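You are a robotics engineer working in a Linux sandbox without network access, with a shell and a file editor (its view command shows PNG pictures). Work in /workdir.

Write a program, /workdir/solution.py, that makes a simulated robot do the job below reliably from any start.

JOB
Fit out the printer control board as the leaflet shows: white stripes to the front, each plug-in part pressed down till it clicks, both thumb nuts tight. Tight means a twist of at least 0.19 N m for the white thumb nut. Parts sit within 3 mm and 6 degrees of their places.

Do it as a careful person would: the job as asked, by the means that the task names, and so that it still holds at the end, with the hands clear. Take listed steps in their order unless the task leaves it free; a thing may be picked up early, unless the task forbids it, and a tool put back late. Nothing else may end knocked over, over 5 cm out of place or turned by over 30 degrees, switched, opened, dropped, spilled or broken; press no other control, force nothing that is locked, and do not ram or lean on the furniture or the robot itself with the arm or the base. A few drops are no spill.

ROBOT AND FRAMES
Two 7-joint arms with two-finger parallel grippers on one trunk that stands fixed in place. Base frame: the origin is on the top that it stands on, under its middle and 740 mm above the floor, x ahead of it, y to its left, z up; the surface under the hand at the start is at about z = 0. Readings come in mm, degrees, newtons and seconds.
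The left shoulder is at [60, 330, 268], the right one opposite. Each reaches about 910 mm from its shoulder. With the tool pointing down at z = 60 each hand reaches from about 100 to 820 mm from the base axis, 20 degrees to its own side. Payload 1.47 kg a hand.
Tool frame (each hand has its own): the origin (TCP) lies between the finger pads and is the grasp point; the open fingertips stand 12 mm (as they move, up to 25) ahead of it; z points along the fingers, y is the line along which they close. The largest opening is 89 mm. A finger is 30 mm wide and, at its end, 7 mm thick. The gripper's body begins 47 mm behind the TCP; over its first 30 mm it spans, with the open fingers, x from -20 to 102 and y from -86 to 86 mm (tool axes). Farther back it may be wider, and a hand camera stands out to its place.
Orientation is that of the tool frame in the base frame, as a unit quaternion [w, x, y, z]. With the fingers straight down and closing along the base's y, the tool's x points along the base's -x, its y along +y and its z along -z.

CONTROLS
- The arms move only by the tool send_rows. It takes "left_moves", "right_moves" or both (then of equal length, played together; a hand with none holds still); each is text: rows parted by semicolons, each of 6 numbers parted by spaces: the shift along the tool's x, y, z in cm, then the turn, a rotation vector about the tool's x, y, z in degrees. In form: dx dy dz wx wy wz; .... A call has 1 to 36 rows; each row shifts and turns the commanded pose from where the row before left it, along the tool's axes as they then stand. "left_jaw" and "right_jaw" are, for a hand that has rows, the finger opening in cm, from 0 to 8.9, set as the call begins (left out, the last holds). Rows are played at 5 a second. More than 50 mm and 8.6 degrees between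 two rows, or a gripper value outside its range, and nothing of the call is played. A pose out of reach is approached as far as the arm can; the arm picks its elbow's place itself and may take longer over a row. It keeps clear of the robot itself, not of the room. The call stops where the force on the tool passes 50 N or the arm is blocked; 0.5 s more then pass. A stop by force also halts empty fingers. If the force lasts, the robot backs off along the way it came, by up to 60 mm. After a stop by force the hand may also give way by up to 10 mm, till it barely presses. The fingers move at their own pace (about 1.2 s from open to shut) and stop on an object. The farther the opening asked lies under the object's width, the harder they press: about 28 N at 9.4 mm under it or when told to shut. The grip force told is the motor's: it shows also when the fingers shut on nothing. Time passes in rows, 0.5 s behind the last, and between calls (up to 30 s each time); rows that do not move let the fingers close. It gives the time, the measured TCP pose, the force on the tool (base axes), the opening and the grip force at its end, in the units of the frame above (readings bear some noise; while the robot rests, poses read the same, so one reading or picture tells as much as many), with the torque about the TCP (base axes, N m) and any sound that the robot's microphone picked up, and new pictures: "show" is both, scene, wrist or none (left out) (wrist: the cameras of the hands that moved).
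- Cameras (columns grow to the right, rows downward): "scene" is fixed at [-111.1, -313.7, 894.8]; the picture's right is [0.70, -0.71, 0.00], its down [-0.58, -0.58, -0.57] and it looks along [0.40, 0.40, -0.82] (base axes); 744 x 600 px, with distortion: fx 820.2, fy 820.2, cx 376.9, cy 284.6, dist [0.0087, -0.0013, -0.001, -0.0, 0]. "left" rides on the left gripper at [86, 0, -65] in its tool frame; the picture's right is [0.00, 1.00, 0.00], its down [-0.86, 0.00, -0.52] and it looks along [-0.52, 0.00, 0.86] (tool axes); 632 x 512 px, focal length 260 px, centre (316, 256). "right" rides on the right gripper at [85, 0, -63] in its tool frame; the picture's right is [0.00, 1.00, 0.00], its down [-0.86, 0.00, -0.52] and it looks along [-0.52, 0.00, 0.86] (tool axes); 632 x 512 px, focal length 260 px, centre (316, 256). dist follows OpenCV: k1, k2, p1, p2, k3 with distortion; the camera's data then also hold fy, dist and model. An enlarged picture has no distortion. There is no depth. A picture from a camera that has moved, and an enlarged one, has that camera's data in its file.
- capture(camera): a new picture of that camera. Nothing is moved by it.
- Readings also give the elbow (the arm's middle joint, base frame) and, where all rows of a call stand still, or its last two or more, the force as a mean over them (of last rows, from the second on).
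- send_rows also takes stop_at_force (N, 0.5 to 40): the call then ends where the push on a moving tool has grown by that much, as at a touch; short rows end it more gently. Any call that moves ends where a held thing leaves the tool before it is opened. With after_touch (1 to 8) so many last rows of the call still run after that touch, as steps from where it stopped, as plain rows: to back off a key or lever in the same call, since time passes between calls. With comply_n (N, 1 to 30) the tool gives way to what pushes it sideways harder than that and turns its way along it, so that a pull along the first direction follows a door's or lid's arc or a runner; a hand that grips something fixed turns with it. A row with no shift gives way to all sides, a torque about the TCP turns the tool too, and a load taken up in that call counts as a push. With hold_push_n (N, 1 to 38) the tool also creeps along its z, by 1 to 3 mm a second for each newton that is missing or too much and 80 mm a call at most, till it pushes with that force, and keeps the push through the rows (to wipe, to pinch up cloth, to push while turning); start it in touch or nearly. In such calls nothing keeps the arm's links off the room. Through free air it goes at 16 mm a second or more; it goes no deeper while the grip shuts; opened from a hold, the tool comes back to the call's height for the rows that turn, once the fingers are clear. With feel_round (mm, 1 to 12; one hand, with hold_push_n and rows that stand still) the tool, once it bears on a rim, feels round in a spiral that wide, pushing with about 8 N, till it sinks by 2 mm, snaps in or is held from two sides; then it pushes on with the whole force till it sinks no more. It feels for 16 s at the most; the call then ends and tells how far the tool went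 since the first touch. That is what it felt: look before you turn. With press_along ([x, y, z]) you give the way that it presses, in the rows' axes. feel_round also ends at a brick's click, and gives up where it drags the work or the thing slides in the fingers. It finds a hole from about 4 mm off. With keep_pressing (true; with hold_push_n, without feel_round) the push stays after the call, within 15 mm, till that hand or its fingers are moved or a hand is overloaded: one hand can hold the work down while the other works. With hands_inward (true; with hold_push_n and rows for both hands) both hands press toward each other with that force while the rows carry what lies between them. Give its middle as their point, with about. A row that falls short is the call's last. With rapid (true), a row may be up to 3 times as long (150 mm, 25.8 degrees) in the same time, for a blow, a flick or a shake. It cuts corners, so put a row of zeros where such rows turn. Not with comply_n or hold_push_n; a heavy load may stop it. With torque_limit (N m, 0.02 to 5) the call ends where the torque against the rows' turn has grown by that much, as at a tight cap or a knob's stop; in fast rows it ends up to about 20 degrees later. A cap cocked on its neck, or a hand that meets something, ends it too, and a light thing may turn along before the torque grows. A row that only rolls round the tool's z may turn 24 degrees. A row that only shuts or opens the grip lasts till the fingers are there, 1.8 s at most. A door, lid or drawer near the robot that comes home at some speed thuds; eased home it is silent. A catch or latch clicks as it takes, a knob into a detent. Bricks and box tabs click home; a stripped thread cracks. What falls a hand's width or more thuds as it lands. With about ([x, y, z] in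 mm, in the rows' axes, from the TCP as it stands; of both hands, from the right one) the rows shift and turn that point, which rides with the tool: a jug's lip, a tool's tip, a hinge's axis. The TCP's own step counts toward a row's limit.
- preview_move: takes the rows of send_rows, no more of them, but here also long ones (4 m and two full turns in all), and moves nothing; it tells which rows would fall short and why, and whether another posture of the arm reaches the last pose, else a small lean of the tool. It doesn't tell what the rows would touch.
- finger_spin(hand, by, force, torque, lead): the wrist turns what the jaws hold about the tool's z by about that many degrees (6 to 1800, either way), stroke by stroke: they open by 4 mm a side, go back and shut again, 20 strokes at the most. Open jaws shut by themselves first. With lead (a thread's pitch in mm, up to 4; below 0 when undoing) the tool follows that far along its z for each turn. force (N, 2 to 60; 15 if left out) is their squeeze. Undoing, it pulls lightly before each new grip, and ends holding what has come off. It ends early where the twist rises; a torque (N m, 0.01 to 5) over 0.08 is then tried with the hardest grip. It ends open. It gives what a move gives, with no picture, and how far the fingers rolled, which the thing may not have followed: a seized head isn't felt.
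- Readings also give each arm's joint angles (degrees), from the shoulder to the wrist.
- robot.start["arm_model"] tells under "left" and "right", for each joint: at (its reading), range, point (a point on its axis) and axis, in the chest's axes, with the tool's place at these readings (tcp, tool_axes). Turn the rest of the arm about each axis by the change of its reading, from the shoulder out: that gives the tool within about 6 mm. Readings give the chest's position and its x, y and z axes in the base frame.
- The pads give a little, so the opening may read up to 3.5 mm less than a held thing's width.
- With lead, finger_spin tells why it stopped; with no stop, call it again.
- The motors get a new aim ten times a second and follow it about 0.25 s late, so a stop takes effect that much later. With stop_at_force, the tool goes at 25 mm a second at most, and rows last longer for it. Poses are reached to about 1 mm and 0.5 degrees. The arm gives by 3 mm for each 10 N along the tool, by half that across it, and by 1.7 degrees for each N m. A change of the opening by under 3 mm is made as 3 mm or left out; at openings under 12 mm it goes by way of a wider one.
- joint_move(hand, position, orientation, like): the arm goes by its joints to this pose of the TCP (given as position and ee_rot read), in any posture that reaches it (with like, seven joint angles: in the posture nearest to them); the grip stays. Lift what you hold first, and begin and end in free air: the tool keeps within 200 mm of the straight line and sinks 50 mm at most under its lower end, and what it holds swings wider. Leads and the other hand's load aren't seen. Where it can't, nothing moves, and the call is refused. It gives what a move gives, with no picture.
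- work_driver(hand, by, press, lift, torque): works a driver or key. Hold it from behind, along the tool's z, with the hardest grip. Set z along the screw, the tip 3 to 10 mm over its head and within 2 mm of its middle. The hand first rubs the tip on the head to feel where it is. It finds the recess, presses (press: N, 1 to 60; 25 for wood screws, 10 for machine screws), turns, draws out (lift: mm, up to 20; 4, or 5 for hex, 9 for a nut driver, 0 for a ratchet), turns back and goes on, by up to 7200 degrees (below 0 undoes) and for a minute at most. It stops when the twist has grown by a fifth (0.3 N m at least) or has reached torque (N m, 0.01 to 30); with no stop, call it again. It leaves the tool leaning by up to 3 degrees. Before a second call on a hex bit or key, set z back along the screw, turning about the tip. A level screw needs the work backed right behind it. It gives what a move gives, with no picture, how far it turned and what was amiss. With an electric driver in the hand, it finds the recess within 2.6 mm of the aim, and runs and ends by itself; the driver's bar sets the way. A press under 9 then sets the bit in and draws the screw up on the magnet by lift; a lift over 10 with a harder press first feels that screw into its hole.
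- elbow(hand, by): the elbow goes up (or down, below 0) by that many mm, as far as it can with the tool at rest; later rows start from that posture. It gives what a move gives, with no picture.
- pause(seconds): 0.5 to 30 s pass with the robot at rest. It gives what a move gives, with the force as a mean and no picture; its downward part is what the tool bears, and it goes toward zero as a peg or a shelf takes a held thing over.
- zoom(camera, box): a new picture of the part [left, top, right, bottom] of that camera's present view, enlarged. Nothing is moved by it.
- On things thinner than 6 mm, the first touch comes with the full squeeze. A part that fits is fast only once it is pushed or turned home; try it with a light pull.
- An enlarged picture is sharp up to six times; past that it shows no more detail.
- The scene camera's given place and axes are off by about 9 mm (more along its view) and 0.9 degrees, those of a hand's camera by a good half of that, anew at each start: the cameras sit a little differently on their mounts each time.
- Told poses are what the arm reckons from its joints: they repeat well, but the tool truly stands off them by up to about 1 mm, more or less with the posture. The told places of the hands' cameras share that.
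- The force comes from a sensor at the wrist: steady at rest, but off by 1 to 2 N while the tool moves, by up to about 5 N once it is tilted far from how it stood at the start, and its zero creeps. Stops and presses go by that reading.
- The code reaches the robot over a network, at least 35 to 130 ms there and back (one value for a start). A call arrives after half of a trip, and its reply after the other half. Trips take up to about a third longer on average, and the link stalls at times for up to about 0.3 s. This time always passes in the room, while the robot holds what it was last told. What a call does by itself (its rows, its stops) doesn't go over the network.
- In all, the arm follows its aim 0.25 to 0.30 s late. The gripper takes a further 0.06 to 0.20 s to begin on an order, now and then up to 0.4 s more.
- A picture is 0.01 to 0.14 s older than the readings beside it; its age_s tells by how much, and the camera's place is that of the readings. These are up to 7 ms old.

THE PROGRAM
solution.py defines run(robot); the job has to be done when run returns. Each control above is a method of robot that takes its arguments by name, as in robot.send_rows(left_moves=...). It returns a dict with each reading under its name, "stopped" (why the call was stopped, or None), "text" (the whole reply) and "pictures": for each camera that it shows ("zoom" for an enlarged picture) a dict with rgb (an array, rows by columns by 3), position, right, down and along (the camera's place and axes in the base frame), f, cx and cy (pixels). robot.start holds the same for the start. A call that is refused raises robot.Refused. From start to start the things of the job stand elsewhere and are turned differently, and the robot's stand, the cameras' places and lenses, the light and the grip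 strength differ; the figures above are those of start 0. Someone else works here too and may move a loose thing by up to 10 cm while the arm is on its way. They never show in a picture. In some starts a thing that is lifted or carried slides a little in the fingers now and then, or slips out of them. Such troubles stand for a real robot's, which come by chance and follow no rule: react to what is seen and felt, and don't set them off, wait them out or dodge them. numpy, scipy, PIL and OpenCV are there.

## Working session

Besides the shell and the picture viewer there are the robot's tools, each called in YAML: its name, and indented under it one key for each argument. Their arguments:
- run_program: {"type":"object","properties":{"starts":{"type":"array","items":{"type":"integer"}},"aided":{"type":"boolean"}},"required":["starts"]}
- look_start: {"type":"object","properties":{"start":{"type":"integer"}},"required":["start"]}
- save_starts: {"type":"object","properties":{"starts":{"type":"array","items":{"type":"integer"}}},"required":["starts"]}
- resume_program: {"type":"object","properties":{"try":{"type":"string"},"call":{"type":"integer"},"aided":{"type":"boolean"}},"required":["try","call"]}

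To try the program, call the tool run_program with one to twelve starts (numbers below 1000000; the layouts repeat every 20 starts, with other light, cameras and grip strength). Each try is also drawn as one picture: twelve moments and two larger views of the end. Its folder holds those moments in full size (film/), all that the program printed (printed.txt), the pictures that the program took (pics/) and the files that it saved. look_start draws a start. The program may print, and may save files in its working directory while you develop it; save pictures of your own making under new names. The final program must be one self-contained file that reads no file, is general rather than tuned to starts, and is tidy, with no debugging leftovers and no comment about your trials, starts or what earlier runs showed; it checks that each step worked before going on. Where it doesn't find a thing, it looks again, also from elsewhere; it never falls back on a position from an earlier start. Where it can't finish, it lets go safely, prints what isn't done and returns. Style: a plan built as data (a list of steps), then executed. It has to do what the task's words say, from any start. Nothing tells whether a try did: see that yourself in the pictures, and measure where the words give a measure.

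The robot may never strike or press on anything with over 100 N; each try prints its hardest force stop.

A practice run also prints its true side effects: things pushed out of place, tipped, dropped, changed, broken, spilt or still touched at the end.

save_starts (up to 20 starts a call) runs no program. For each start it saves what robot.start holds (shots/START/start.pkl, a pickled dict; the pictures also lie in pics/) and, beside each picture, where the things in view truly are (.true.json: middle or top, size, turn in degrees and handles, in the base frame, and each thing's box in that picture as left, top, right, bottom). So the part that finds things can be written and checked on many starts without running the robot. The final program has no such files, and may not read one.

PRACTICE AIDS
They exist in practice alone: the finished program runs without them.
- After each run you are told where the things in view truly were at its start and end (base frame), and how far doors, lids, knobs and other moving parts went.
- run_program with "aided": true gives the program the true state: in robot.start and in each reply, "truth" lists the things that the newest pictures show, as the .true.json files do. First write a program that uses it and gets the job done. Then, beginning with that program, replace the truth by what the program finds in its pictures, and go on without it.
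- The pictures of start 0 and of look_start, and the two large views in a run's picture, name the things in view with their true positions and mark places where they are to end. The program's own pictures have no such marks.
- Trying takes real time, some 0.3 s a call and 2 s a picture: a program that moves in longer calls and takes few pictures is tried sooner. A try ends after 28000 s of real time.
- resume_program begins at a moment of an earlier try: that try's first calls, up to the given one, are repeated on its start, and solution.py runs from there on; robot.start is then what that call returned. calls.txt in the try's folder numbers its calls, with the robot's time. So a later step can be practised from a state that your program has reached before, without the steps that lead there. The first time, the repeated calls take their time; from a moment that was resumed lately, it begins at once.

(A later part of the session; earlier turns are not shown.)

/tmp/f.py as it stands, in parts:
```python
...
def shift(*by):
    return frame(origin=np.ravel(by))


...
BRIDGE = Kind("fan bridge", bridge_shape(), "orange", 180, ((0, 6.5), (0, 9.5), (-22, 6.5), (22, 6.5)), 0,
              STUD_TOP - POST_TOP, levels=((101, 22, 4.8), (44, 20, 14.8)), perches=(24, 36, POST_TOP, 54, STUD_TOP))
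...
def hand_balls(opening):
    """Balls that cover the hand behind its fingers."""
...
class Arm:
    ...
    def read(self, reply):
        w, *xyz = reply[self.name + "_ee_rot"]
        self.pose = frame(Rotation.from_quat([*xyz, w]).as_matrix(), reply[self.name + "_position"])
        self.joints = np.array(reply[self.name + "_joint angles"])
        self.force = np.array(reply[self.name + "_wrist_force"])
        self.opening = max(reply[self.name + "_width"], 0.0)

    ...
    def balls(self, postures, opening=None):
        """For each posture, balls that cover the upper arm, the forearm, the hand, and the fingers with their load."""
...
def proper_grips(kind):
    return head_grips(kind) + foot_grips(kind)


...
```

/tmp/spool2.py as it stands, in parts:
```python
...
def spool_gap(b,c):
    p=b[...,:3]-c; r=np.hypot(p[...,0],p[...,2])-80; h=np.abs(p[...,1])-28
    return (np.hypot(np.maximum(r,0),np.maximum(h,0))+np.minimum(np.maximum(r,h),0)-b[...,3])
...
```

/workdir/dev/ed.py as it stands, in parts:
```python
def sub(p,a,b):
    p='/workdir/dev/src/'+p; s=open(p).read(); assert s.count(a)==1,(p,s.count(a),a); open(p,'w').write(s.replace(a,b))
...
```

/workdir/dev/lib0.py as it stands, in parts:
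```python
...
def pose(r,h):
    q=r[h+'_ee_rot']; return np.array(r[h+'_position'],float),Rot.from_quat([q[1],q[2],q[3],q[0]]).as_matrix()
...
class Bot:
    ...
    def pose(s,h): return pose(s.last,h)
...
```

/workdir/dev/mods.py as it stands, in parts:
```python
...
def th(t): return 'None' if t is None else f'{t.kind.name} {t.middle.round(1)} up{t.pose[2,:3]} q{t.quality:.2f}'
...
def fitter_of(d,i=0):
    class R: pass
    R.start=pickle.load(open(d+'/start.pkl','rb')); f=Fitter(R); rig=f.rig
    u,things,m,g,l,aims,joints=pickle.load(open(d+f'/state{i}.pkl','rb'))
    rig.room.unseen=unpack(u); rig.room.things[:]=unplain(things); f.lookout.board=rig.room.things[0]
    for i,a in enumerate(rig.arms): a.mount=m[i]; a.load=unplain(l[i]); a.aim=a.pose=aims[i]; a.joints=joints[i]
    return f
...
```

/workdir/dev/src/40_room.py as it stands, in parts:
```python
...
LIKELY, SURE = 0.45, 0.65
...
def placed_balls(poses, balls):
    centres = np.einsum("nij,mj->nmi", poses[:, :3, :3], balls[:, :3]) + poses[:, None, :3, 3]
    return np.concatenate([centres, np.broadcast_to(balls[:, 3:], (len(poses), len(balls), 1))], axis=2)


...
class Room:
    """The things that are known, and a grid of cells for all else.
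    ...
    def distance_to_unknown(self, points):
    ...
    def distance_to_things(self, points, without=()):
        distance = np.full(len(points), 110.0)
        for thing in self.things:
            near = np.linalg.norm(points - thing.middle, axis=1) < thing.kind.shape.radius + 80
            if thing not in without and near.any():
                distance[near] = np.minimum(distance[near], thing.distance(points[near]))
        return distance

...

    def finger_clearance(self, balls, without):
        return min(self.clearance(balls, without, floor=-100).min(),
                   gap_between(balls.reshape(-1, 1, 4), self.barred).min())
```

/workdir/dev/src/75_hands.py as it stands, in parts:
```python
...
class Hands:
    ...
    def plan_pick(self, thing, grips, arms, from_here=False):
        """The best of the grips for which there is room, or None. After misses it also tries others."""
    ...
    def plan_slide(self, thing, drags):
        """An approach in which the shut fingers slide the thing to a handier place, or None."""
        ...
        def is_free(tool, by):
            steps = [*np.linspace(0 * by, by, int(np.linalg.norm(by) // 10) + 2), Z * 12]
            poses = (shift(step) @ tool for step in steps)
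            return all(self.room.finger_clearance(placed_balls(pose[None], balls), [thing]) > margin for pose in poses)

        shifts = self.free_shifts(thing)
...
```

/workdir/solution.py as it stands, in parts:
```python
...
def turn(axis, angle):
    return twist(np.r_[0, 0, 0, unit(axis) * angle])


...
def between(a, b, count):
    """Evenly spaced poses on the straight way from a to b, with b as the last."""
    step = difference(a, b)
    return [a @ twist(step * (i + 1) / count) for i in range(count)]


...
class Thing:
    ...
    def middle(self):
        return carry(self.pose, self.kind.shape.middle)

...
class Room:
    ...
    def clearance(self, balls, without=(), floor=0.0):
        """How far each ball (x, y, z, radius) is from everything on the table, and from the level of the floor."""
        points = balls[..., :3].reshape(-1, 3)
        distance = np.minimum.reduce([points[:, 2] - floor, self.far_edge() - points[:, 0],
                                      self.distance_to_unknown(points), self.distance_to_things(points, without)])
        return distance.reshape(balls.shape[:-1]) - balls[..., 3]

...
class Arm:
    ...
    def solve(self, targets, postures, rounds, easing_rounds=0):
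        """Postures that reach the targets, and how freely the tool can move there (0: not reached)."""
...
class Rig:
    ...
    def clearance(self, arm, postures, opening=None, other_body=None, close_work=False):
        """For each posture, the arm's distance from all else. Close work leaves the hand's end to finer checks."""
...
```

View /workdir/runs/069_start82/film.png

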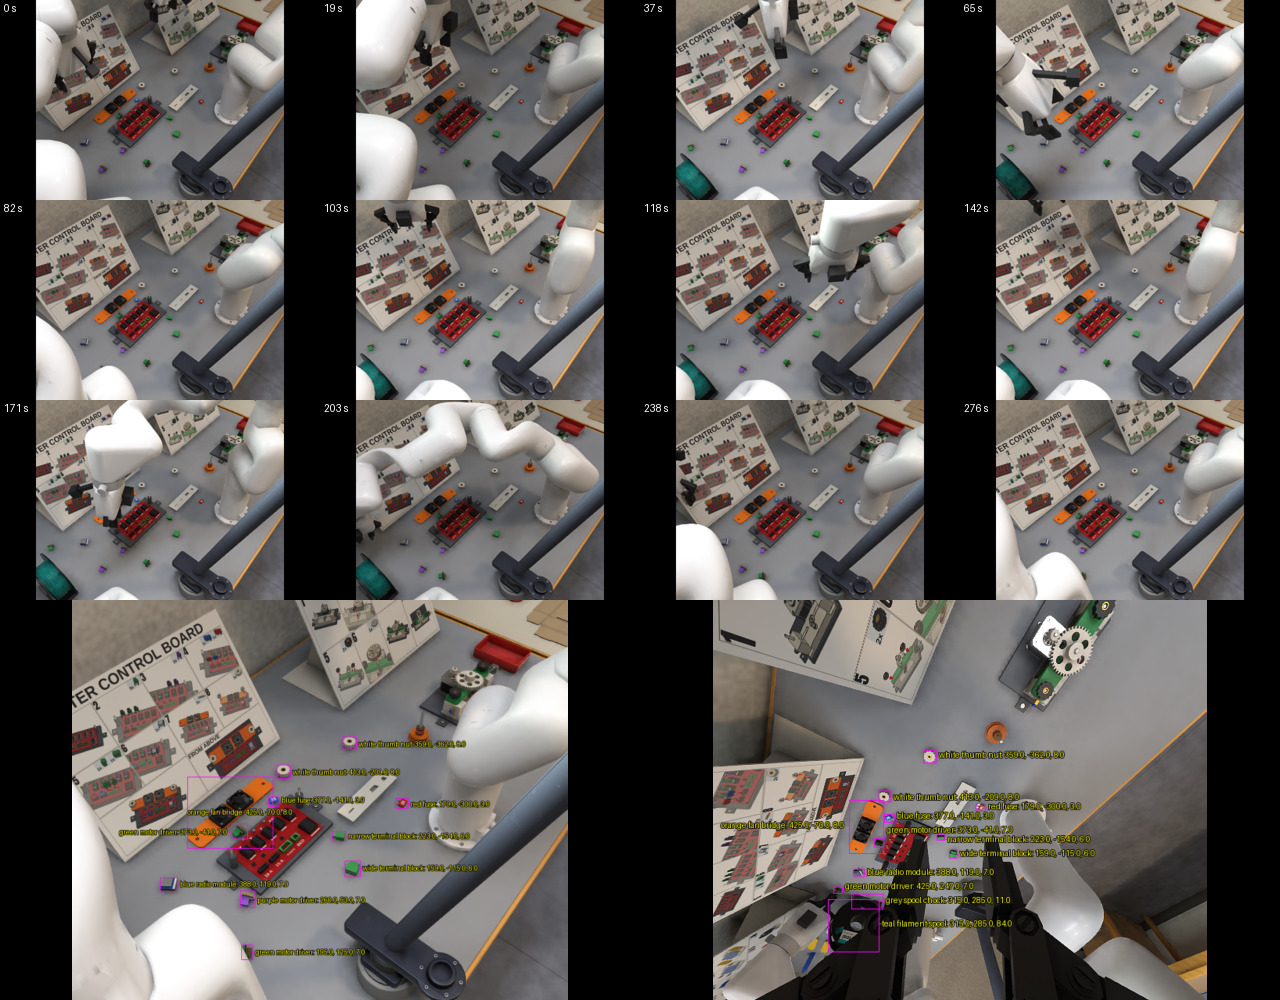

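```bash
cd /workdir && cat dev/ed.py && cp -r dev/src dev/src_068 && python3 - <<'E'
import sys; sys.path.insert(0,'dev')
from ed import *
sub('75_hands.py','''            poses = (shift(step) @ tool for step in steps)
            return all(self.room.finger_clearance(placed_balls(pose[None], balls), [thing]) > margin for pose in poses)
''','''            poses = np.array([shift(step) @ tool for step in steps])
            return self.room.lets_sweep(placed_balls(poses, hand_balls(0)), [thing]) and all(
                self.room.finger_clearance(placed_balls(pose[None], balls), [thing]) > margin for pose in poses)
''')
sub('40_room.py','''    def finger_clearance(self, balls, without):''','''    def lets_sweep(self, balls, without):
        """Whether balls that move sideways pass all things; unknown ones may have thin rims that the cells miss."""
        points, radii = balls[..., :3].reshape(-1, 3), balls[..., 3].ravel()
        return ((self.distance_to_unknown(points) > radii + 6).all()
                and (self.distance_to_things(points, without) > radii - 2).all())

    def finger_clearance(self, balls, without):''')
E
cat > /tmp/reg.py <<'E'
exec(open('/tmp/spool2.py').read().split("for d in")[0])
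part=int(sys.argv[1]); real=Room.lets_sweep
ds=[d for d in sorted(glob.glob('runs/04[148]_start*')+glob.glob('runs/05[12]_start*')) if os.path.exists(d+'/state0.pkl')][-20:]
for d in ds[part::2]:
    f=fitter_of(d,0); H=f.hands; rig=f.rig
    for t in [t for t in rig.room.things if t.kind.head and t.quality>SURE]:
        p=H.plan_pick(t,proper_grips(t.kind),rig.arms)
        if p:
            b=placed_balls(np.array(p.approach.poses),hand_balls(p.grip.width+12)).reshape(-1,4); g=(rig.room.distance_to_unknown(b[:,:3])-b[:,3]).min()
            if g<6: print(d[5:],th(t)[:42],'PICK gap',round(g,1),flush=True)
            continue
        out=[]
        for drags in (True,False):
            for fn in (lambda *a:True,real):
                Room.lets_sweep=fn; a=H.plan_slide(t,drags); out.append('-' if not a else f'{a.cost:.1f}{(a.poses[2]-a.poses[1])[:2,3].round()}')
        print(d[5:],th(t)[:42],*out,flush=True)
E
(OMP_NUM_THREADS=1 timeout 560 python3 /tmp/reg.py 0 > /tmp/r0.txt 2>&1 &) ; OMP_NUM_THREADS=1 timeout 560 python3 /tmp/reg.py 1 > /tmp/r1.txt 2>&1; sleep 5; cat /tmp/r0.txt /tmp/r1.txt
```

```text
def sub(p,a,b):
    p='/workdir/dev/src/'+p; s=open(p).read(); assert s.count(a)==1,(p,s.count(a),a); open(p,'w').write(s.replace(a,b))
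def span(p,a,b,new):
    p='/workdir/dev/src/'+p; s=open(p).read(); i=s.index(a); j=s.index(b,i) if b else len(s); open(p,'w').write(s[:i]+new+s[j:])
044_start32 thumb nut [235.8 -50.5   7.4] up[0. 0. 1.] 1.1[-41.  11.] 1.1[-41.  11.] - -
044_start32 purple driver [286.5 279.4   7.3] up[ 0.98 2.0[ 94. -54.] 2.0[ 94. -54.] 3.4[ 94. -54.] 3.4[ 94. -54.]
044_start32 narrow terminal block [131.2   9.7   6. ]  2.1[64. 64.] 2.1[64. 64.] 3.1[64. 64.] 3.1[64. 64.]
044_start32 green driver [431.   -0.6   7.3] up[ 0.98  - - - -
048_start34 green driver [284.7 182.6   7.3] up[ 0.98  1.0[-0. 66.] 1.0[-0. 66.] 1.8[-0. 66.] 1.7[-0. 66.]
048_start34 green driver [501.8 272.    7.3] up[ 0.98  1.8[-17.  -5.] 1.8[-17.  -5.] 5.5[-5. -3.] 5.5[-5. -3.]
048_start34 purple driver [245.9 357.5   7.3] up[ 0.98 3.1[ 33. -57.] 3.1[ 33. -57.] 4.8[ 33. -57.] 4.9[ 33. -57.]
048_start34 narrow terminal block [384.4 -59.4   6. ]  1.5[  0. -36.] 1.4[  0. -36.] 4.0[  0. -36.] 4.0[  0. -36.]
048_start34 green driver [446.9 -49.    7.3] up[ 0.98  PICK gap 3.1
048_start36 purple driver [264.2 254.    7.3] up[ 0.98 1.1[-12. -46.] 1.0[-12. -46.] 2.9[-12. -46.] 2.9[-12. -46.]
048_start36 green driver [186.2 183.6   7.3] up[ 0.98  - - - -
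048_start36 green driver [495.2 121.7   7.3] up[ 0.98  2.4[-54.  93.] 2.4[-54.  93.] 4.2[-54.  93.] 4.2[-54.  93.]
048_start36 radio module [206.  342.7   7.2] up[0. 0.  - - - -
048_start38 purple driver [437.3 267.8   7.3] up[ 0.98 PICK gap 3.4
048_start38 green driver [280.4 179.2   7.3] up[ 0.98  0.8[-17.  64.] 0.8[-17.  64.] 2.0[-17.  64.] 2.0[-17.  64.]
048_start38 fan bridge [466.6 124.4   7.4] up[0. 0. 1. 1.0[-21. -12.] 1.0[-21. -12.] 4.8[-21. -12.] 4.8[-21. -12.]
048_start38 wide terminal block [367.  -36.8  10.1] up 2.5[72. -0.] 2.6[72. -0.] 3.7[72. -0.] 3.7[72. -0.]
048_start38 red fuse [470.3 -40.9   2.6] up[-0.  1. -0 1.8[-73. -42.] 1.8[-73. -42.] 2.7[-73. -42.] 2.7[-73. -42.]
048_start38 thumb nut [ 423.9 -157.6    7.4] up[-0.  0 - - - -
048_start38 blue fuse [ 499.4 -151.9    2.6] up[-0.  1 - - - -
051_start41 purple driver [470.  190.8   7.3] up[ 0.98 PICK gap 4.8
051_start41 green driver [374.  197.3   8.5] up[ 1.    2.7[-22.  81.] 2.7[-22.  81.] - -
051_start41 fan bridge [469.2 -13.    7.4] up[-0.  0.  0.7[-27. -47.] 0.7[-27. -47.] 4.1[-27. -47.] 3.6[ -28. -104.]
051_start41 red fuse [366.5 -49.    4.3] up[ 0.01  0.9 2.5[ -9. -35.] 2.5[ -9. -35.] 3.2[ 41. -11.] 3.2[ 41. -11.]
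051_start41 blue fuse [ 457.9 -234.6    2.6] up[0. 1.  1.6[-30.   0.] 1.6[-30.   0.] 1.7[-30.   0.] 1.7[-30.   0.]
051_start43 fan bridge [476.6  60.3   7.4] up[-0.  0.  1.4[-36.  62.] 1.4[-36.  62.] 3.6[-21. -12.] 4.4[-21. -12.]
051_start43 green driver [498.5 279.8   7.3] up[ 0.98  2.7[-39. -67.] 2.7[-39. -67.] 4.3[-39. -67.] 4.1[-39. -67.]
051_start43 blue fuse [497.2 -95.8   2.6] up[ 0.  1. - PICK gap -0.0
051_start43 wide terminal block [175.5  16.1   6.2] up - - - -
051_start43 radio module [122.3  40.6  10.9] up[ 0.01  - - - -
051_start43 narrow terminal block [ 518.7 -317.7    6. 2.6[-39.  68.] 2.7[-39.  68.] 3.7[-39.  68.] 3.7[-39.  68.]
044_start33 green driver [232.8 -34.9   7.3] up[ 0.98  0.8[-18.  31.] 0.8[-18.  31.] - -
044_start33 radio module [343.4 228.7   7.2] up[-0.  0 1.5[-73. -42.] 1.5[-73. -42.] 3.0[-73. -42.] 3.0[-73. -42.]
044_start33 green driver [437.5 173.5   7.3] up[ 0.98  1.6[-41.  11.] 1.6[-41.  11.] 3.9[-46. -12.] 3.9[-46. -12.]
044_start33 fan bridge [434.8 -26.    7.4] up[-0.  0.  4.8[-23.  87.] - 6.1[-23.  87.] -
044_start33 blue fuse [121.9  45.5   2.6] up[-0.  1. - 2.4[72. -0.] 2.4[72. -0.] 3.0[72. -0.] 3.0[72. -0.]
044_start33 red fuse [ 389.4 -212.8    2.6] up[-0.  1. 1.6[-24.   0.] 1.6[-24.   0.] 2.0[-24.   0.] 2.0[-24.   0.]
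048_start35 green driver [180.2  75.3   7.3] up[ 0.98  0.5[19. 70.] 0.5[19. 70.] 1.9[19. 70.] 1.9[19. 70.]
048_start35 purple driver [315.8 254.3   7.3] up[ 0.98 3.0[-68. -68.] 3.0[-68. -68.] 4.0[-68. -68.] 4.3[-68. -68.]
048_start35 fan bridge [374.8 -19.6   7.4] up[ 0. -0.  PICK gap 2.4
048_start35 wide terminal block [ 397.2 -168.6    6.2] 2.1[-55. -55.] 2.1[-55. -55.] 3.6[-55. -55.] 3.6[-55. -55.]
048_start37 narrow terminal block [274.4 -62.5   6. ]  0.9[-75. -20.] 0.9[-75. -20.] 3.4[-67. -39.] 3.4[-67. -39.]
048_start37 fan bridge [469.8  26.7   7.4] up[-0. -0.  0.6[-27.  47.] 0.6[-27.  47.] 3.7[-27.  47.] 4.4[-27.  47.]
048_start37 purple driver [170.   37.3   7.3] up[ 0.98 - - - -
048_start37 red fuse [ 406.6 -416.2    2.6] up[ 0.  1. - - - -
048_start39 red fuse [268.5  57.8   2.6] up[-0.  1.  0 0.9[-41. -11.] 1.0[-41. -11.] 2.1[-41. -11.] 2.1[-41. -11.]
048_start39 fan bridge [481.7  53.9   7.4] up[ 0. -0.  3.5[  0. 126.] 3.6[  0. 126.] 4.0[  0. 126.] 5.2[  0. 126.]
048_start39 purple driver [164.7  16.2   7.3] up[ 0.98 - - - -
048_start39 wide terminal block [ 168.8 -287.2    6.2] - - 7.5[12. 21.] -
051_start42 green driver [462.6 207.4   7.3] up[ 0.98  PICK gap -0.3
051_start42 fan bridge [427.1 -68.9   7.4] up[-0. -0.  PICK gap 2.6
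051_start42 green driver [164.5  39.7   7.3] up[ 0.98  0.5[23. 87.] 0.6[23. 87.] 2.0[23. 87.] 2.0[23. 87.]
051_start42 narrow terminal block [ 224.  -153.3    6. 1.5[-21.  36.] 1.5[-21.  36.] 2.2[-21.  36.] 2.2[-21.  36.]
051_start42 blue fuse [ 375.1 -137.5    2.6] up[-0.  1 2.5[ 13. -46.] 2.4[ 13. -46.] 3.2[ 13. -46.] 3.2[ 13. -46.]
051_start42 red fuse [ 181.1 -297.5    6.5] up[-0.06   - - - -
051_start42 thumb nut [ 359.2 -362.1    7.4] up[-0.  0 - - - -
051_start42 green driver [372.3 -41.2   7.3] up[ 0.98  2.7[ -0. 114.] 2.7[ -0. 114.] - -
051_start44 purple driver [235.1 140.    7.7] up[ 1.   0.8[-12. -21.] 0.9[-12. -21.] 3.5[-12. -21.] 3.5[-12. -21.]
051_start44 wide terminal block [126.2  82.4   9.4] up - - - -
051_start44 green driver [151.4 318.4   7.3] up[ 0.98  - - 7.8[ -33. -122.] 7.8[ -33. -122.]
051_start44 purple driver [273.5 333.7   7.3] up[ 0.98 - - - -
051_start44 narrow terminal block [212.4  -9.6   6. ]  - - - -
```

```bash
cd /workdir && cat > /tmp/reg2.py <<'E'
exec(open('/tmp/spool2.py').read().split("for d in")[0])
part=int(sys.argv[1]); real=Room.lets_sweep
ds=[d for d in sorted(glob.glob('runs/04[0148]_start*')+glob.glob('runs/05[12]_start*')) if os.path.exists(d+'/state10.pkl')]
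for d in ds[part::2]:
    f=fitter_of(d,10); H=f.hands; rig=f.rig
    for t in [t for t in rig.room.things if t.kind is BRIDGE and t.quality>SURE]:
        if H.plan_pick(t,proper_grips(t.kind),rig.arms): continue
        out=[]
        for drags in (True,False):
            for fn in (lambda *a:True,real):
                Room.lets_sweep=fn; a=H.plan_slide(t,drags); out.append('-' if not a else f'{a.cost:.1f}{(a.poses[2]-a.poses[1])[:2,3].round()}')
        print(d[5:],th(t)[:32],*out,flush=True)
E
(OMP_NUM_THREADS=1 timeout 560 python3 /tmp/reg2.py 0 > /tmp/r0.txt 2>&1 &) ; OMP_NUM_THREADS=1 timeout 560 python3 /tmp/reg2.py 1 > /tmp/r1.txt 2>&1; sleep 25; cat /tmp/r0.txt /tmp/r1.txt; grep -h -A3 "===== 10" runs/044_start33/log.txt | cut -c1-160; grep -n "slide\|TROUBLE" runs/044_start33/log.txt runs/048_start39/log.txt | cut -c1-200
```

```text
041_start25 fan bridge [475.1  -2.9   7.4] u 1.6[-23.  -6.] 1.6[-23.  -6.] - -
041_start27 fan bridge [477.8  37.8   7.4] u 0.5[-21.  12.] 0.5[-21.  12.] 3.2[-23.  -6.] 3.9[-23.  -6.]
044_start33 fan bridge [435.3 -27.    7.4] u 2.2[-32. 122.] 2.5[-32. 122.] - -
048_start37 fan bridge [469.8  26.7   7.4] u 0.9[-27.  47.] 0.9[-27.  47.] 3.6[-27.  47.] 4.7[-27.  47.]
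048_start39 fan bridge [481.3  53.2   7.4] u 1.7[-28. 104.] 1.7[-28. 104.] 3.2[-28. 104.] 4.0[-28. 104.]
040_start21 fan bridge [469.4 -13.7   7.4] u 0.4[-27. -47.] 0.4[-27. -47.] 3.6[-27. -47.] 4.6[-27. -47.]
048_start38 fan bridge [468.1 124.9   7.4] u 1.5[-33. 122.] 1.5[-33. 122.] 2.8[-33. 122.] 3.0[-33. 122.]
051_start41 fan bridge [469.2 -13.    7.4] u 1.1[-27. -47.] 1.1[-27. -47.] 3.5[-27. -47.] 4.0[ -28. -104.]
051_start43 fan bridge [476.6  60.3   7.4] u 1.3[-48.  83.] 1.2[-48.  83.] 3.6[-21. -12.] 4.7[-21. -12.]
051_start45 fan bridge [475.5  -2.5   7.4] u 1.2[-24.  -0.] 1.2[-24.  -0.] - -
[975 1606s] ===== 10 fan bridge cpu 420 real 1345
[980 1614s]   rec 216 3 [435. -27.] -> fan bridge [435.5 -27.1   7.4] up[0. 0. 1.] q0.86
[985 1622s]   rec 217 3 [435. -27.] -> fan bridge [434.8 -27.2   7.4] up[0. 0. 1.] q0.79
[985 1622s] drag left [434.79 -27.2    7.4 ] [-33.83 -12.31   0.  ] [ 0.  0. -1.]
runs/044_start33/log.txt:74:[139 195s] TROUBLE the fingers did not get a proper hold of the green driver
runs/044_start33/log.txt:120:[272 427s] TROUBLE the fingers did not get a proper hold of the green driver
runs/044_start33/log.txt:156:[368 604s] TROUBLE the green driver has slid in the fingers
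runs/044_start33/log.txt:201:[475 757s] TROUBLE the purple driver has slid in the fingers
runs/044_start33/log.txt:280:[657 1061s] TROUBLE the blue fuse slipped out of the fingers
runs/044_start33/log.txt:319:[747 1203s] TROUBLE the wide terminal block has slid in the fingers
runs/044_start33/log.txt:355:[836 1368s] TROUBLE the narrow terminal block lies askew in the fingers
runs/044_start33/log.txt:367:[865 1417s] TROUBLE the narrow terminal block lies askew in the fingers
runs/044_start33/log.txt:370:[870 1437s] TROUBLE the narrow terminal block slipped out of the fingers
runs/044_start33/log.txt:432:[1007 1658s] TROUBLE the fan bridge lies askew in the fingers
runs/044_start33/log.txt:433:[1008 1662s] TROUBLE the fan bridge slipped out of the fingers
runs/048_start39/log.txt:186:[384 564s] slide right [269.29  57.55   2.6 ] [-55.24 -55.07   0.  ] [ 0.  0. -1.] [0.71 0.71 0.  ] True
runs/048_start39/log.txt:280:[593 904s] TROUBLE the narrow terminal block lies askew in the fingers
runs/048_start39/log.txt:301:[641 998s] TROUBLE the fingers did not get a proper hold of the radio module
runs/048_start39/log.txt:302:[647 1005s] TROUBLE the radio module does not lie where and as it did
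runs/048_start39/log.txt:324:[697 1095s] slide left [481.03  52.08   7.4 ] [-27.79 104.36   0.  ] [ 0.  0. -1.] [-0.71 -0.71  0.  ] True
```

```bash
cd /workdir && cat > /tmp/spool4.py <<'E'
exec(open('/tmp/spool2.py').read().split("for d in")[0])
real=Room.lets_sweep
for d in ('runs/051_start42',):
    f=fitter_of(d,0); H=f.hands; rig=f.rig
    t=min((t for t in rig.room.things if 'green' in t.kind.name),key=lambda t:np.linalg.norm(t.middle[:2]-(462,207)))
    t.pose=shift(425,247,0)@turn(Z,22)@shift(-t.middle*(1,1,0))@t.pose
    print('pick',H.plan_pick(t,proper_grips(t.kind),rig.arms) is not None)
    for fn in (lambda *a:True,real):
     Room.lets_sweep=fn
     for misses in (1,2):
      for drags in (True,False):
        H.misses=misses; t0=time.time(); a=H.plan_slide(t,drags)
        if not a: print(' none',misses,drags); continue
        tool,end=a.poses[1],a.poses[-1]; ps=between(tool,end,12); q=a.posture[None]; g=[];m=[]
        for p in [tool]+ps:
            q,_=a.arm.solve(p[None],q,8); b=a.arm.balls(q,0); g.append(min(spool_gap(b[2],c).min(),spool_gap(b[1],c).min()+12)); m.append(rig.room.clearance(b[2]).min())
        print(' ',misses,drags,a.arm.name,(end-tool)[:3,3].round(),tool[:3,2],round(a.cost,1),'true',round(min(g)),'model',round(min(m)),round(time.time()-t0,1),'s')
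E
python3 /tmp/spool4.py; python3 dev/final.py; md5sum solution.py
```

```text
pick False
  1 True left [ 27. -47.   0.] [-0.    0.26 -0.97] 3.5 true 5 model 2 3.2 s
  1 False left [-20. -75.   0.] [-0.18  0.18 -0.97] 3.4 true -4 model -7 11.8 s
  2 True left [ 70. -18.   0.] [-0.    0.26 -0.97] 3.5 true 5 model 2 3.5 s
  2 False left [-20. -75.   0.] [-0.18  0.18 -0.97] 3.4 true -4 model -7 11.7 s
  1 True left [-20. -75.   0.] [-0.    0.5  -0.87] 3.7 true 14 model 9 2.1 s
 none 1 False
  2 True left [ 27. -47.   0.] [-0.    0.5  -0.87] 3.7 true 14 model 9 2.1 s
 none 2 False
unused local tighten _count
2320 lines; 0 over 120; []
abe04bed9a593d8d1214a9496d159a64  solution.py
```

run_program:
  starts: [83,84,85,86,87,88]

```text
start 83: the program ran to its end; ended at 1418 s after 805 calls; force stops 0; side effects: none; picture: runs/070_start83/film.png
truly, at the start (base frame, mm): orange fan bridge middle [476.0, 59.0, 8.0], turned -79.0 degrees; green motor driver middle [252.0, 32.0, 7.0], turned -168.0 degrees; green motor driver middle [498.0, 279.0, 7.0], turned 67.0 degrees; green motor driver middle [249.0, 246.0, 7.0], turned 155.0 degrees; purple motor driver middle [389.0, 167.0, 7.0], turned 15.0 degrees; purple motor driver middle [459.0, -148.0, 7.0], turned 95.0 degrees; blue radio module middle [122.0, 41.0, 7.0], turned 9.0 degrees; red fuse middle [271.0, 107.0, 3.0], turned 94.0 degrees; blue fuse middle [500.0, -97.0, 3.0], turned 104.0 degrees; wide terminal block middle [176.0, 16.0, 6.0], turned -78.0 degrees; narrow terminal block middle [519.0, -319.0, 6.0], turned -140.0 degrees; white thumb nut middle [387.0, -180.0, 8.0], turned -54.0 degrees; white thumb nut middle [380.0, -289.0, 8.0], turned -84.0 degrees; teal filament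 spool middle [365.0, 335.0, 84.0], turned 0.0 degrees; leaflet middle [630.0, -6.0, 133.0], turned -89.0 degrees; white plug holder middle [290.0, -220.0, 5.0], turned -90.0 degrees
truly, at the end (base frame, mm): orange fan bridge middle [375.0, -20.0, 54.0], turned -90.0 degrees; green motor driver middle [375.0, 8.0, 27.0], turned -90.0 degrees; green motor driver middle [375.0, -20.0, 27.0], turned -90.0 degrees; green motor driver middle [375.0, 36.0, 27.0], turned -90.0 degrees; purple motor driver middle [375.0, -76.0, 27.0], turned -90.0 degrees; purple motor driver middle [375.0, -48.0, 27.0], turned -90.0 degrees; blue radio module middle [328.0, -80.0, 22.0], turned -90.0 degrees; red fuse middle [328.0, 43.0, 24.0], turned 90.0 degrees; blue fuse middle [328.0, 14.0, 25.0], turned 91.0 degrees; wide terminal block middle [328.0, -17.0, 25.0], turned -90.0 degrees; narrow terminal block middle [328.0, -44.0, 25.0], turned -90.0 degrees; white thumb nut middle [375.0, 70.0, 58.0], turned -71.0 degrees; white thumb nut middle [375.0, -110.0, 58.0], turned -68.0 degrees; teal filament spool middle [365.0, 335.0, 84.0], turned 0.0 degrees; black thumb nut middle [290.0, -538.0, 64.0], turned -90.0 degrees; small white gear middle [331.0, -600.0, 67.0], turned 0.0 degrees
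Trying again, since the green driver slipped out of the fingers.
The board is fitted out.

start 84: the program ran to its end; ended at 2057 s after 1105 calls; force stops 2, the hardest at 50 N; side effects: none; picture: runs/070_start84/film.png
truly, at the start (base frame, mm): orange fan bridge middle [427.0, -14.0, 8.0], turned -89.0 degrees; green motor driver middle [215.0, 229.0, 7.0], turned 81.0 degrees; green motor driver middle [151.0, 320.0, 7.0], turned 166.0 degrees; green motor driver middle [197.0, 412.0, 7.0], turned 125.0 degrees; purple motor driver middle [235.0, 142.0, 8.0], turned 48.0 degrees; purple motor driver middle [273.0, 332.0, 7.0], turned 3.0 degrees; blue radio module middle [417.0, 263.0, 7.0], turned 129.0 degrees; red fuse middle [140.0, -88.0, 3.0], turned -29.0 degrees; blue fuse middle [177.0, -159.0, 3.0], turned 103.0 degrees; wide terminal block middle [125.0, 83.0, 6.0], turned 162.0 degrees; narrow terminal block middle [212.0, -10.0, 6.0], turned 60.0 degrees; white thumb nut middle [330.0, -103.0, 8.0], turned 11.0 degrees; white thumb nut middle [426.0, -174.0, 8.0], turned -86.0 degrees; teal filament spool middle [315.0, 435.0, 84.0], turned 0.0 degrees; leaflet middle [584.0, 80.0, 133.0], turned -90.0 degrees; grey spool chock middle [315.0, 435.0, 11.0], turned -90.0 degrees
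truly, at the end (base frame, mm): orange fan bridge middle [324.0, 80.0, 54.0], turned -90.0 degrees; blue radio module middle [278.0, 20.0, 22.0], turned -90.0 degrees; red fuse middle [278.0, 144.0, 24.0], turned 90.0 degrees; blue fuse middle [278.0, 114.0, 24.0], turned 90.0 degrees; wide terminal block middle [278.0, 83.0, 25.0], turned -90.0 degrees; narrow terminal block middle [278.0, 56.0, 25.0], turned -90.0 degrees; white thumb nut middle [325.0, 170.0, 58.0], turned 51.0 degrees; white thumb nut middle [325.0, -10.0, 58.0], turned -69.0 degrees; teal filament spool middle [315.0, 435.0, 84.0], turned 0.0 degrees; small white gear middle [281.0, -500.0, 67.0], turned 0.0 degrees; black thumb nut middle [240.0, -438.0, 64.0], turned -90.0 degrees; big white gear middle [240.0, -500.0, 69.0], turned -90.0 degrees; green bearing cover middle [240.0, -500.0, 51.0], turned -90.0 degrees; leaflet middle [534.0, -500.0, 133.0], turned -90.0 degrees; grey spool chock middle [315.0, 435.0, 11.0], turned -90.0 degrees; clogged drive shaft middle [255.0, -330.0, 39.0], turned -90.0 degrees
Trying again, since the purple driver does not lie where and as it did.
Trying again, since the fingers did not get a proper hold of the blue fuse.
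Trying again, since the blue fuse does not lie where and as it did.
Trying again, since the narrow terminal block slipped out of the fingers.
Trying again, since the left arm was held up: stopped in row 1 (left hand): the force on the tool passed its limit at 50 N (the readings are from after the stop); the commanded pose is now the measured one.
Trying again, since the left arm was held up: stopped in row 1 (left hand): the force on the tool passed its limit at 50 N (the readings are from after the stop); the commanded pose is now the measured one.
Trying again, since the fan bridge has slid in the fingers.
Trying again, since the thumb nut has slid in the fingers.
The board is fitted out.

start 85: the program ran to its end; ended at 1589 s after 851 calls; force stops 0; side effects: none; picture: runs/070_start85/film.png
truly, at the start (base frame, mm): orange fan bridge middle [475.0, -3.0, 8.0], turned -87.0 degrees; green motor driver middle [329.0, 262.0, 7.0], turned -124.0 degrees; green motor driver middle [238.0, 156.0, 7.0], turned 44.0 degrees; green motor driver middle [287.0, 21.0, 8.0], turned -37.0 degrees; purple motor driver middle [212.0, -10.0, 7.0], turned 69.0 degrees; purple motor driver middle [325.0, 158.0, 7.0], turned 68.0 degrees; blue radio module middle [428.0, 146.0, 7.0], turned 137.0 degrees; red fuse middle [355.0, -261.0, 3.0], turned -128.0 degrees; blue fuse middle [445.0, -261.0, 3.0], turned -68.0 degrees; wide terminal block middle [191.0, 39.0, 6.0], turned 153.0 degrees; narrow terminal block middle [419.0, -42.0, 6.0], turned -94.0 degrees; white thumb nut middle [269.0, -74.0, 8.0], turned -104.0 degrees; white thumb nut middle [395.0, -180.0, 8.0], turned 72.0 degrees; teal filament spool middle [365.0, 335.0, 84.0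], turned 0.0 degrees; white plug holder middle [290.0, -220.0, 5.0], turned -90.0 degrees; leaflet middle [622.0, -13.0, 133.0], turned -88.0 degrees
truly, at the end (base frame, mm): orange fan bridge middle [375.0, -20.0, 54.0], turned -90.0 degrees; green motor driver middle [375.0, 8.0, 27.0], turned -90.0 degrees; green motor driver middle [375.0, 36.0, 27.0], turned -90.0 degrees; purple motor driver middle [375.0, -76.0, 27.0], turned -90.0 degrees; purple motor driver middle [375.0, -48.0, 27.0], turned -90.0 degrees; blue radio module middle [328.0, -80.0, 22.0], turned -90.0 degrees; red fuse middle [328.0, 43.0, 24.0], turned -90.0 degrees; blue fuse middle [328.0, 14.0, 24.0], turned -90.0 degrees; wide terminal block middle [328.0, -17.0, 25.0], turned -90.0 degrees; narrow terminal block middle [328.0, -44.0, 25.0], turned -90.0 degrees; white thumb nut middle [375.0, -110.0, 58.0], turned -99.0 degrees; white thumb nut middle [375.0, 70.0, 58.0], turned 81.0 degrees; teal filament spool middle [365.0, 335.0, 84.0], turned 0.0 degrees; black thumb nut middle [290.0, -538.0, 64.0], turned -90.0 degrees; small white gear middle [331.0, -600.0, 67.0], turned 0.0 degrees; big white gear middle [290.0, -600.0, 69.0], turned -90.0 degrees
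Trying again, since the narrow terminal block lies askew in the fingers.
The board is fitted out.

start 86: the program ran to its end; ended at 1863 s after 947 calls; force stops 0; side effects: none; picture: runs/070_start86/film.png
truly, at the start (base frame, mm): orange fan bridge middle [439.0, 4.0, 8.0], turned -88.0 degrees; green motor driver middle [217.0, 0.0, 7.0], turned -58.0 degrees; green motor driver middle [226.0, -125.0, 7.0], turned -125.0 degrees; purple motor driver middle [291.0, 114.0, 7.0], turned -136.0 degrees; purple motor driver middle [227.0, 91.0, 7.0], turned 58.0 degrees; blue radio module middle [402.0, 213.0, 7.0], turned 18.0 degrees; red fuse middle [362.0, -237.0, 3.0], turned 40.0 degrees; blue fuse middle [339.0, 103.0, 4.0], turned -100.0 degrees; wide terminal block middle [283.0, -12.0, 6.0], turned -134.0 degrees; narrow terminal block middle [428.0, -209.0, 6.0], turned 87.0 degrees; white thumb nut middle [376.0, -136.0, 8.0], turned -100.0 degrees; white thumb nut middle [438.0, -156.0, 8.0], turned 150.0 degrees; teal filament spool middle [365.0, 335.0, 84.0], turned 0.0 degrees; grey spool chock middle [365.0, 335.0, 11.0], turned -90.0 degrees; leaflet middle [634.0, -20.0, 133.0], turned -90.0 degrees; white plug holder middle [290.0, -220.0, 5.0], turned -90.0 degrees
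truly, at the end (base frame, mm): orange fan bridge middle [375.0, -20.0, 54.0], turned -90.0 degrees; green motor driver middle [375.0, 36.0, 27.0], turned -90.0 degrees; green motor driver middle [375.0, -20.0, 27.0], turned -90.0 degrees; purple motor driver middle [375.0, -48.0, 27.0], turned -90.0 degrees; blue radio module middle [328.0, -80.0, 23.0], turned -90.0 degrees; red fuse middle [328.0, 43.0, 24.0], turned 90.0 degrees; blue fuse middle [328.0, 14.0, 24.0], turned 90.0 degrees; wide terminal block middle [328.0, -17.0, 25.0], turned -90.0 degrees; narrow terminal block middle [328.0, -44.0, 25.0], turned -90.0 degrees; white thumb nut middle [375.0, -110.0, 58.0], turned -130.0 degrees; white thumb nut middle [375.0, 70.0, 58.0], turned 140.0 degrees; teal filament spool middle [365.0, 335.0, 84.0], turned 0.0 degrees; black thumb nut middle [290.0, -538.0, 64.0], turned -90.0 degrees; small white gear middle [331.0, -600.0, 67.0], turned 0.0 degrees; big white gear middle [290.0, -600.0, 69.0], turned -90.0 degrees; clogged drive shaft middle [305.0, -430.0, 39.0], turned -90.0 degrees
Trying again, since the narrow terminal block lies askew in the fingers.
Trying again, since the left arm was held up: stopped (right hand): the arm was blocked; the commanded pose is now the measured one.
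Trying again, since the fingers did not get a proper hold of the thumb nut.
Trying again, since the thumb nut does not lie where and as it did.
The board is fitted out.

start 87: the program ran to its end; ended at 1246 s after 710 calls; force stops 0; side effects: none; picture: runs/070_start87/film.png
truly, at the start (base frame, mm): orange fan bridge middle [477.0, 38.0, 8.0], turned -81.0 degrees; green motor driver middle [466.0, 243.0, 7.0], turned -117.0 degrees; green motor driver middle [258.0, 262.0, 7.0], turned -47.0 degrees; green motor driver middle [329.0, 256.0, 7.0], turned 27.0 degrees; purple motor driver middle [248.0, 83.0, 7.0], turned -20.0 degrees; purple motor driver middle [458.0, 310.0, 7.0], turned -7.0 degrees; blue radio module middle [393.0, 305.0, 7.0], turned -139.0 degrees; red fuse middle [418.0, -225.0, 3.0], turned 70.0 degrees; blue fuse middle [266.0, 143.0, 3.0], turned -93.0 degrees; wide terminal block middle [472.0, -195.0, 6.0], turned -89.0 degrees; narrow terminal block middle [210.0, -90.0, 6.0], turned 31.0 degrees; white thumb nut middle [402.0, -57.0, 8.0], turned -136.0 degrees; white thumb nut middle [476.0, -108.0, 8.0], turned -129.0 degrees; teal filament spool middle [365.0, 435.0, 84.0], turned 0.0 degrees; white plug holder middle [290.0, -120.0, 5.0], turned -90.0 degrees; grey spool chock middle [365.0, 435.0, 11.0], turned -90.0 degrees
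truly, at the end (base frame, mm): orange fan bridge middle [375.0, 79.0, 54.0], turned -90.0 degrees; green motor driver middle [375.0, 136.0, 27.0], turned -90.0 degrees; green motor driver middle [375.0, 108.0, 27.0], turned -90.0 degrees; green motor driver middle [375.0, 80.0, 27.0], turned -90.0 degrees; purple motor driver middle [375.0, 52.0, 27.0], turned -90.0 degrees; purple motor driver middle [375.0, 24.0, 27.0], turned -90.0 degrees; blue radio module middle [328.0, 20.0, 22.0], turned -91.0 degrees; red fuse middle [328.0, 143.0, 24.0], turned 90.0 degrees; blue fuse middle [328.0, 114.0, 24.0], turned 90.0 degrees; wide terminal block middle [328.0, 83.0, 25.0], turned -90.0 degrees; narrow terminal block middle [328.0, 56.0, 25.0], turned -90.0 degrees; white thumb nut middle [375.0, -10.0, 58.0], turned -155.0 degrees; white thumb nut middle [375.0, 170.0, 58.0], turned -129.0 degrees; teal filament spool middle [365.0, 435.0, 84.0], turned 0.0 degrees; black thumb nut middle [290.0, -438.0, 64.0], turned -90.0 degrees; small white gear middle [331.0, -500.0, 67.0], turned 0.0 degrees
The board is fitted out.

start 88: the program ran to its end; ended at 1519 s after 855 calls; force stops 0; side effects: none; picture: runs/070_start88/film.png
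truly, at the start (base frame, mm): orange fan bridge middle [389.0, -32.0, 8.0], turned -93.0 degrees; green motor driver middle [427.0, 298.0, 7.0], turned -86.0 degrees; green motor driver middle [133.0, 192.0, 7.0], turned 68.0 degrees; green motor driver middle [388.0, 170.0, 7.0], turned 3.0 degrees; purple motor driver middle [138.0, 248.0, 7.0], turned -154.0 degrees; purple motor driver middle [167.0, 109.0, 7.0], turned -167.0 degrees; blue radio module middle [247.0, 166.0, 7.0], turned -166.0 degrees; red fuse middle [191.0, -291.0, 3.0], turned 134.0 degrees; blue fuse middle [366.0, -230.0, 3.0], turned -169.0 degrees; wide terminal block middle [27.0, -92.0, 6.0], turned -142.0 degrees; narrow terminal block middle [175.0, -14.0, 6.0], turned -63.0 degrees; white thumb nut middle [317.0, -123.0, 8.0], turned 105.0 degrees; white thumb nut middle [300.0, -222.0, 8.0], turned 28.0 degrees; teal filament spool middle [315.0, 385.0, 84.0], turned 0.0 degrees; leaflet middle [584.0, 30.0, 133.0], turned -90.0 degrees; grey spool chock middle [315.0, 385.0, 11.0], turned -90.0 degrees
truly, at the end (base frame, mm): orange fan bridge middle [325.0, 30.0, 54.0], turned -90.0 degrees; green motor driver middle [325.0, 30.0, 27.0], turned -90.0 degrees; blue radio module middle [278.0, -30.0, 22.0], turned -90.0 degrees; red fuse middle [278.0, 93.0, 24.0], turned -90.0 degrees; blue fuse middle [278.0, 64.0, 24.0], turned -89.0 degrees; wide terminal block middle [278.0, 33.0, 25.0], turned -90.0 degrees; narrow terminal block middle [278.0, 6.0, 25.0], turned -90.0 degrees; white thumb nut middle [325.0, -60.0, 58.0], turned 82.0 degrees; white thumb nut middle [325.0, 120.0, 58.0], turned 20.0 degrees; teal filament spool middle [315.0, 385.0, 84.0], turned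 0.0 degrees; black thumb nut middle [240.0, -488.0, 64.0], turned -90.0 degrees; small white gear middle [281.0, -550.0, 67.0], turned 0.0 degrees; big white gear middle [240.0, -550.0, 69.0], turned -90.0 degrees; green bearing cover middle [240.0, -550.0, 51.0], turned -90.0 degrees; new drive shaft middle [240.0, -550.0, 50.0], turned -90.0 degrees; clogged drive shaft middle [255.0, -380.0, 39.0], turned -90.0 degrees
Trying again, since the purple driver does not lie where and as it did.
Trying again, since the red fuse has slid in the fingers.
Trying again, since the right arm's moves were refused.
Trying again, since the left arm finds no free way.
The board is fitted out.
```

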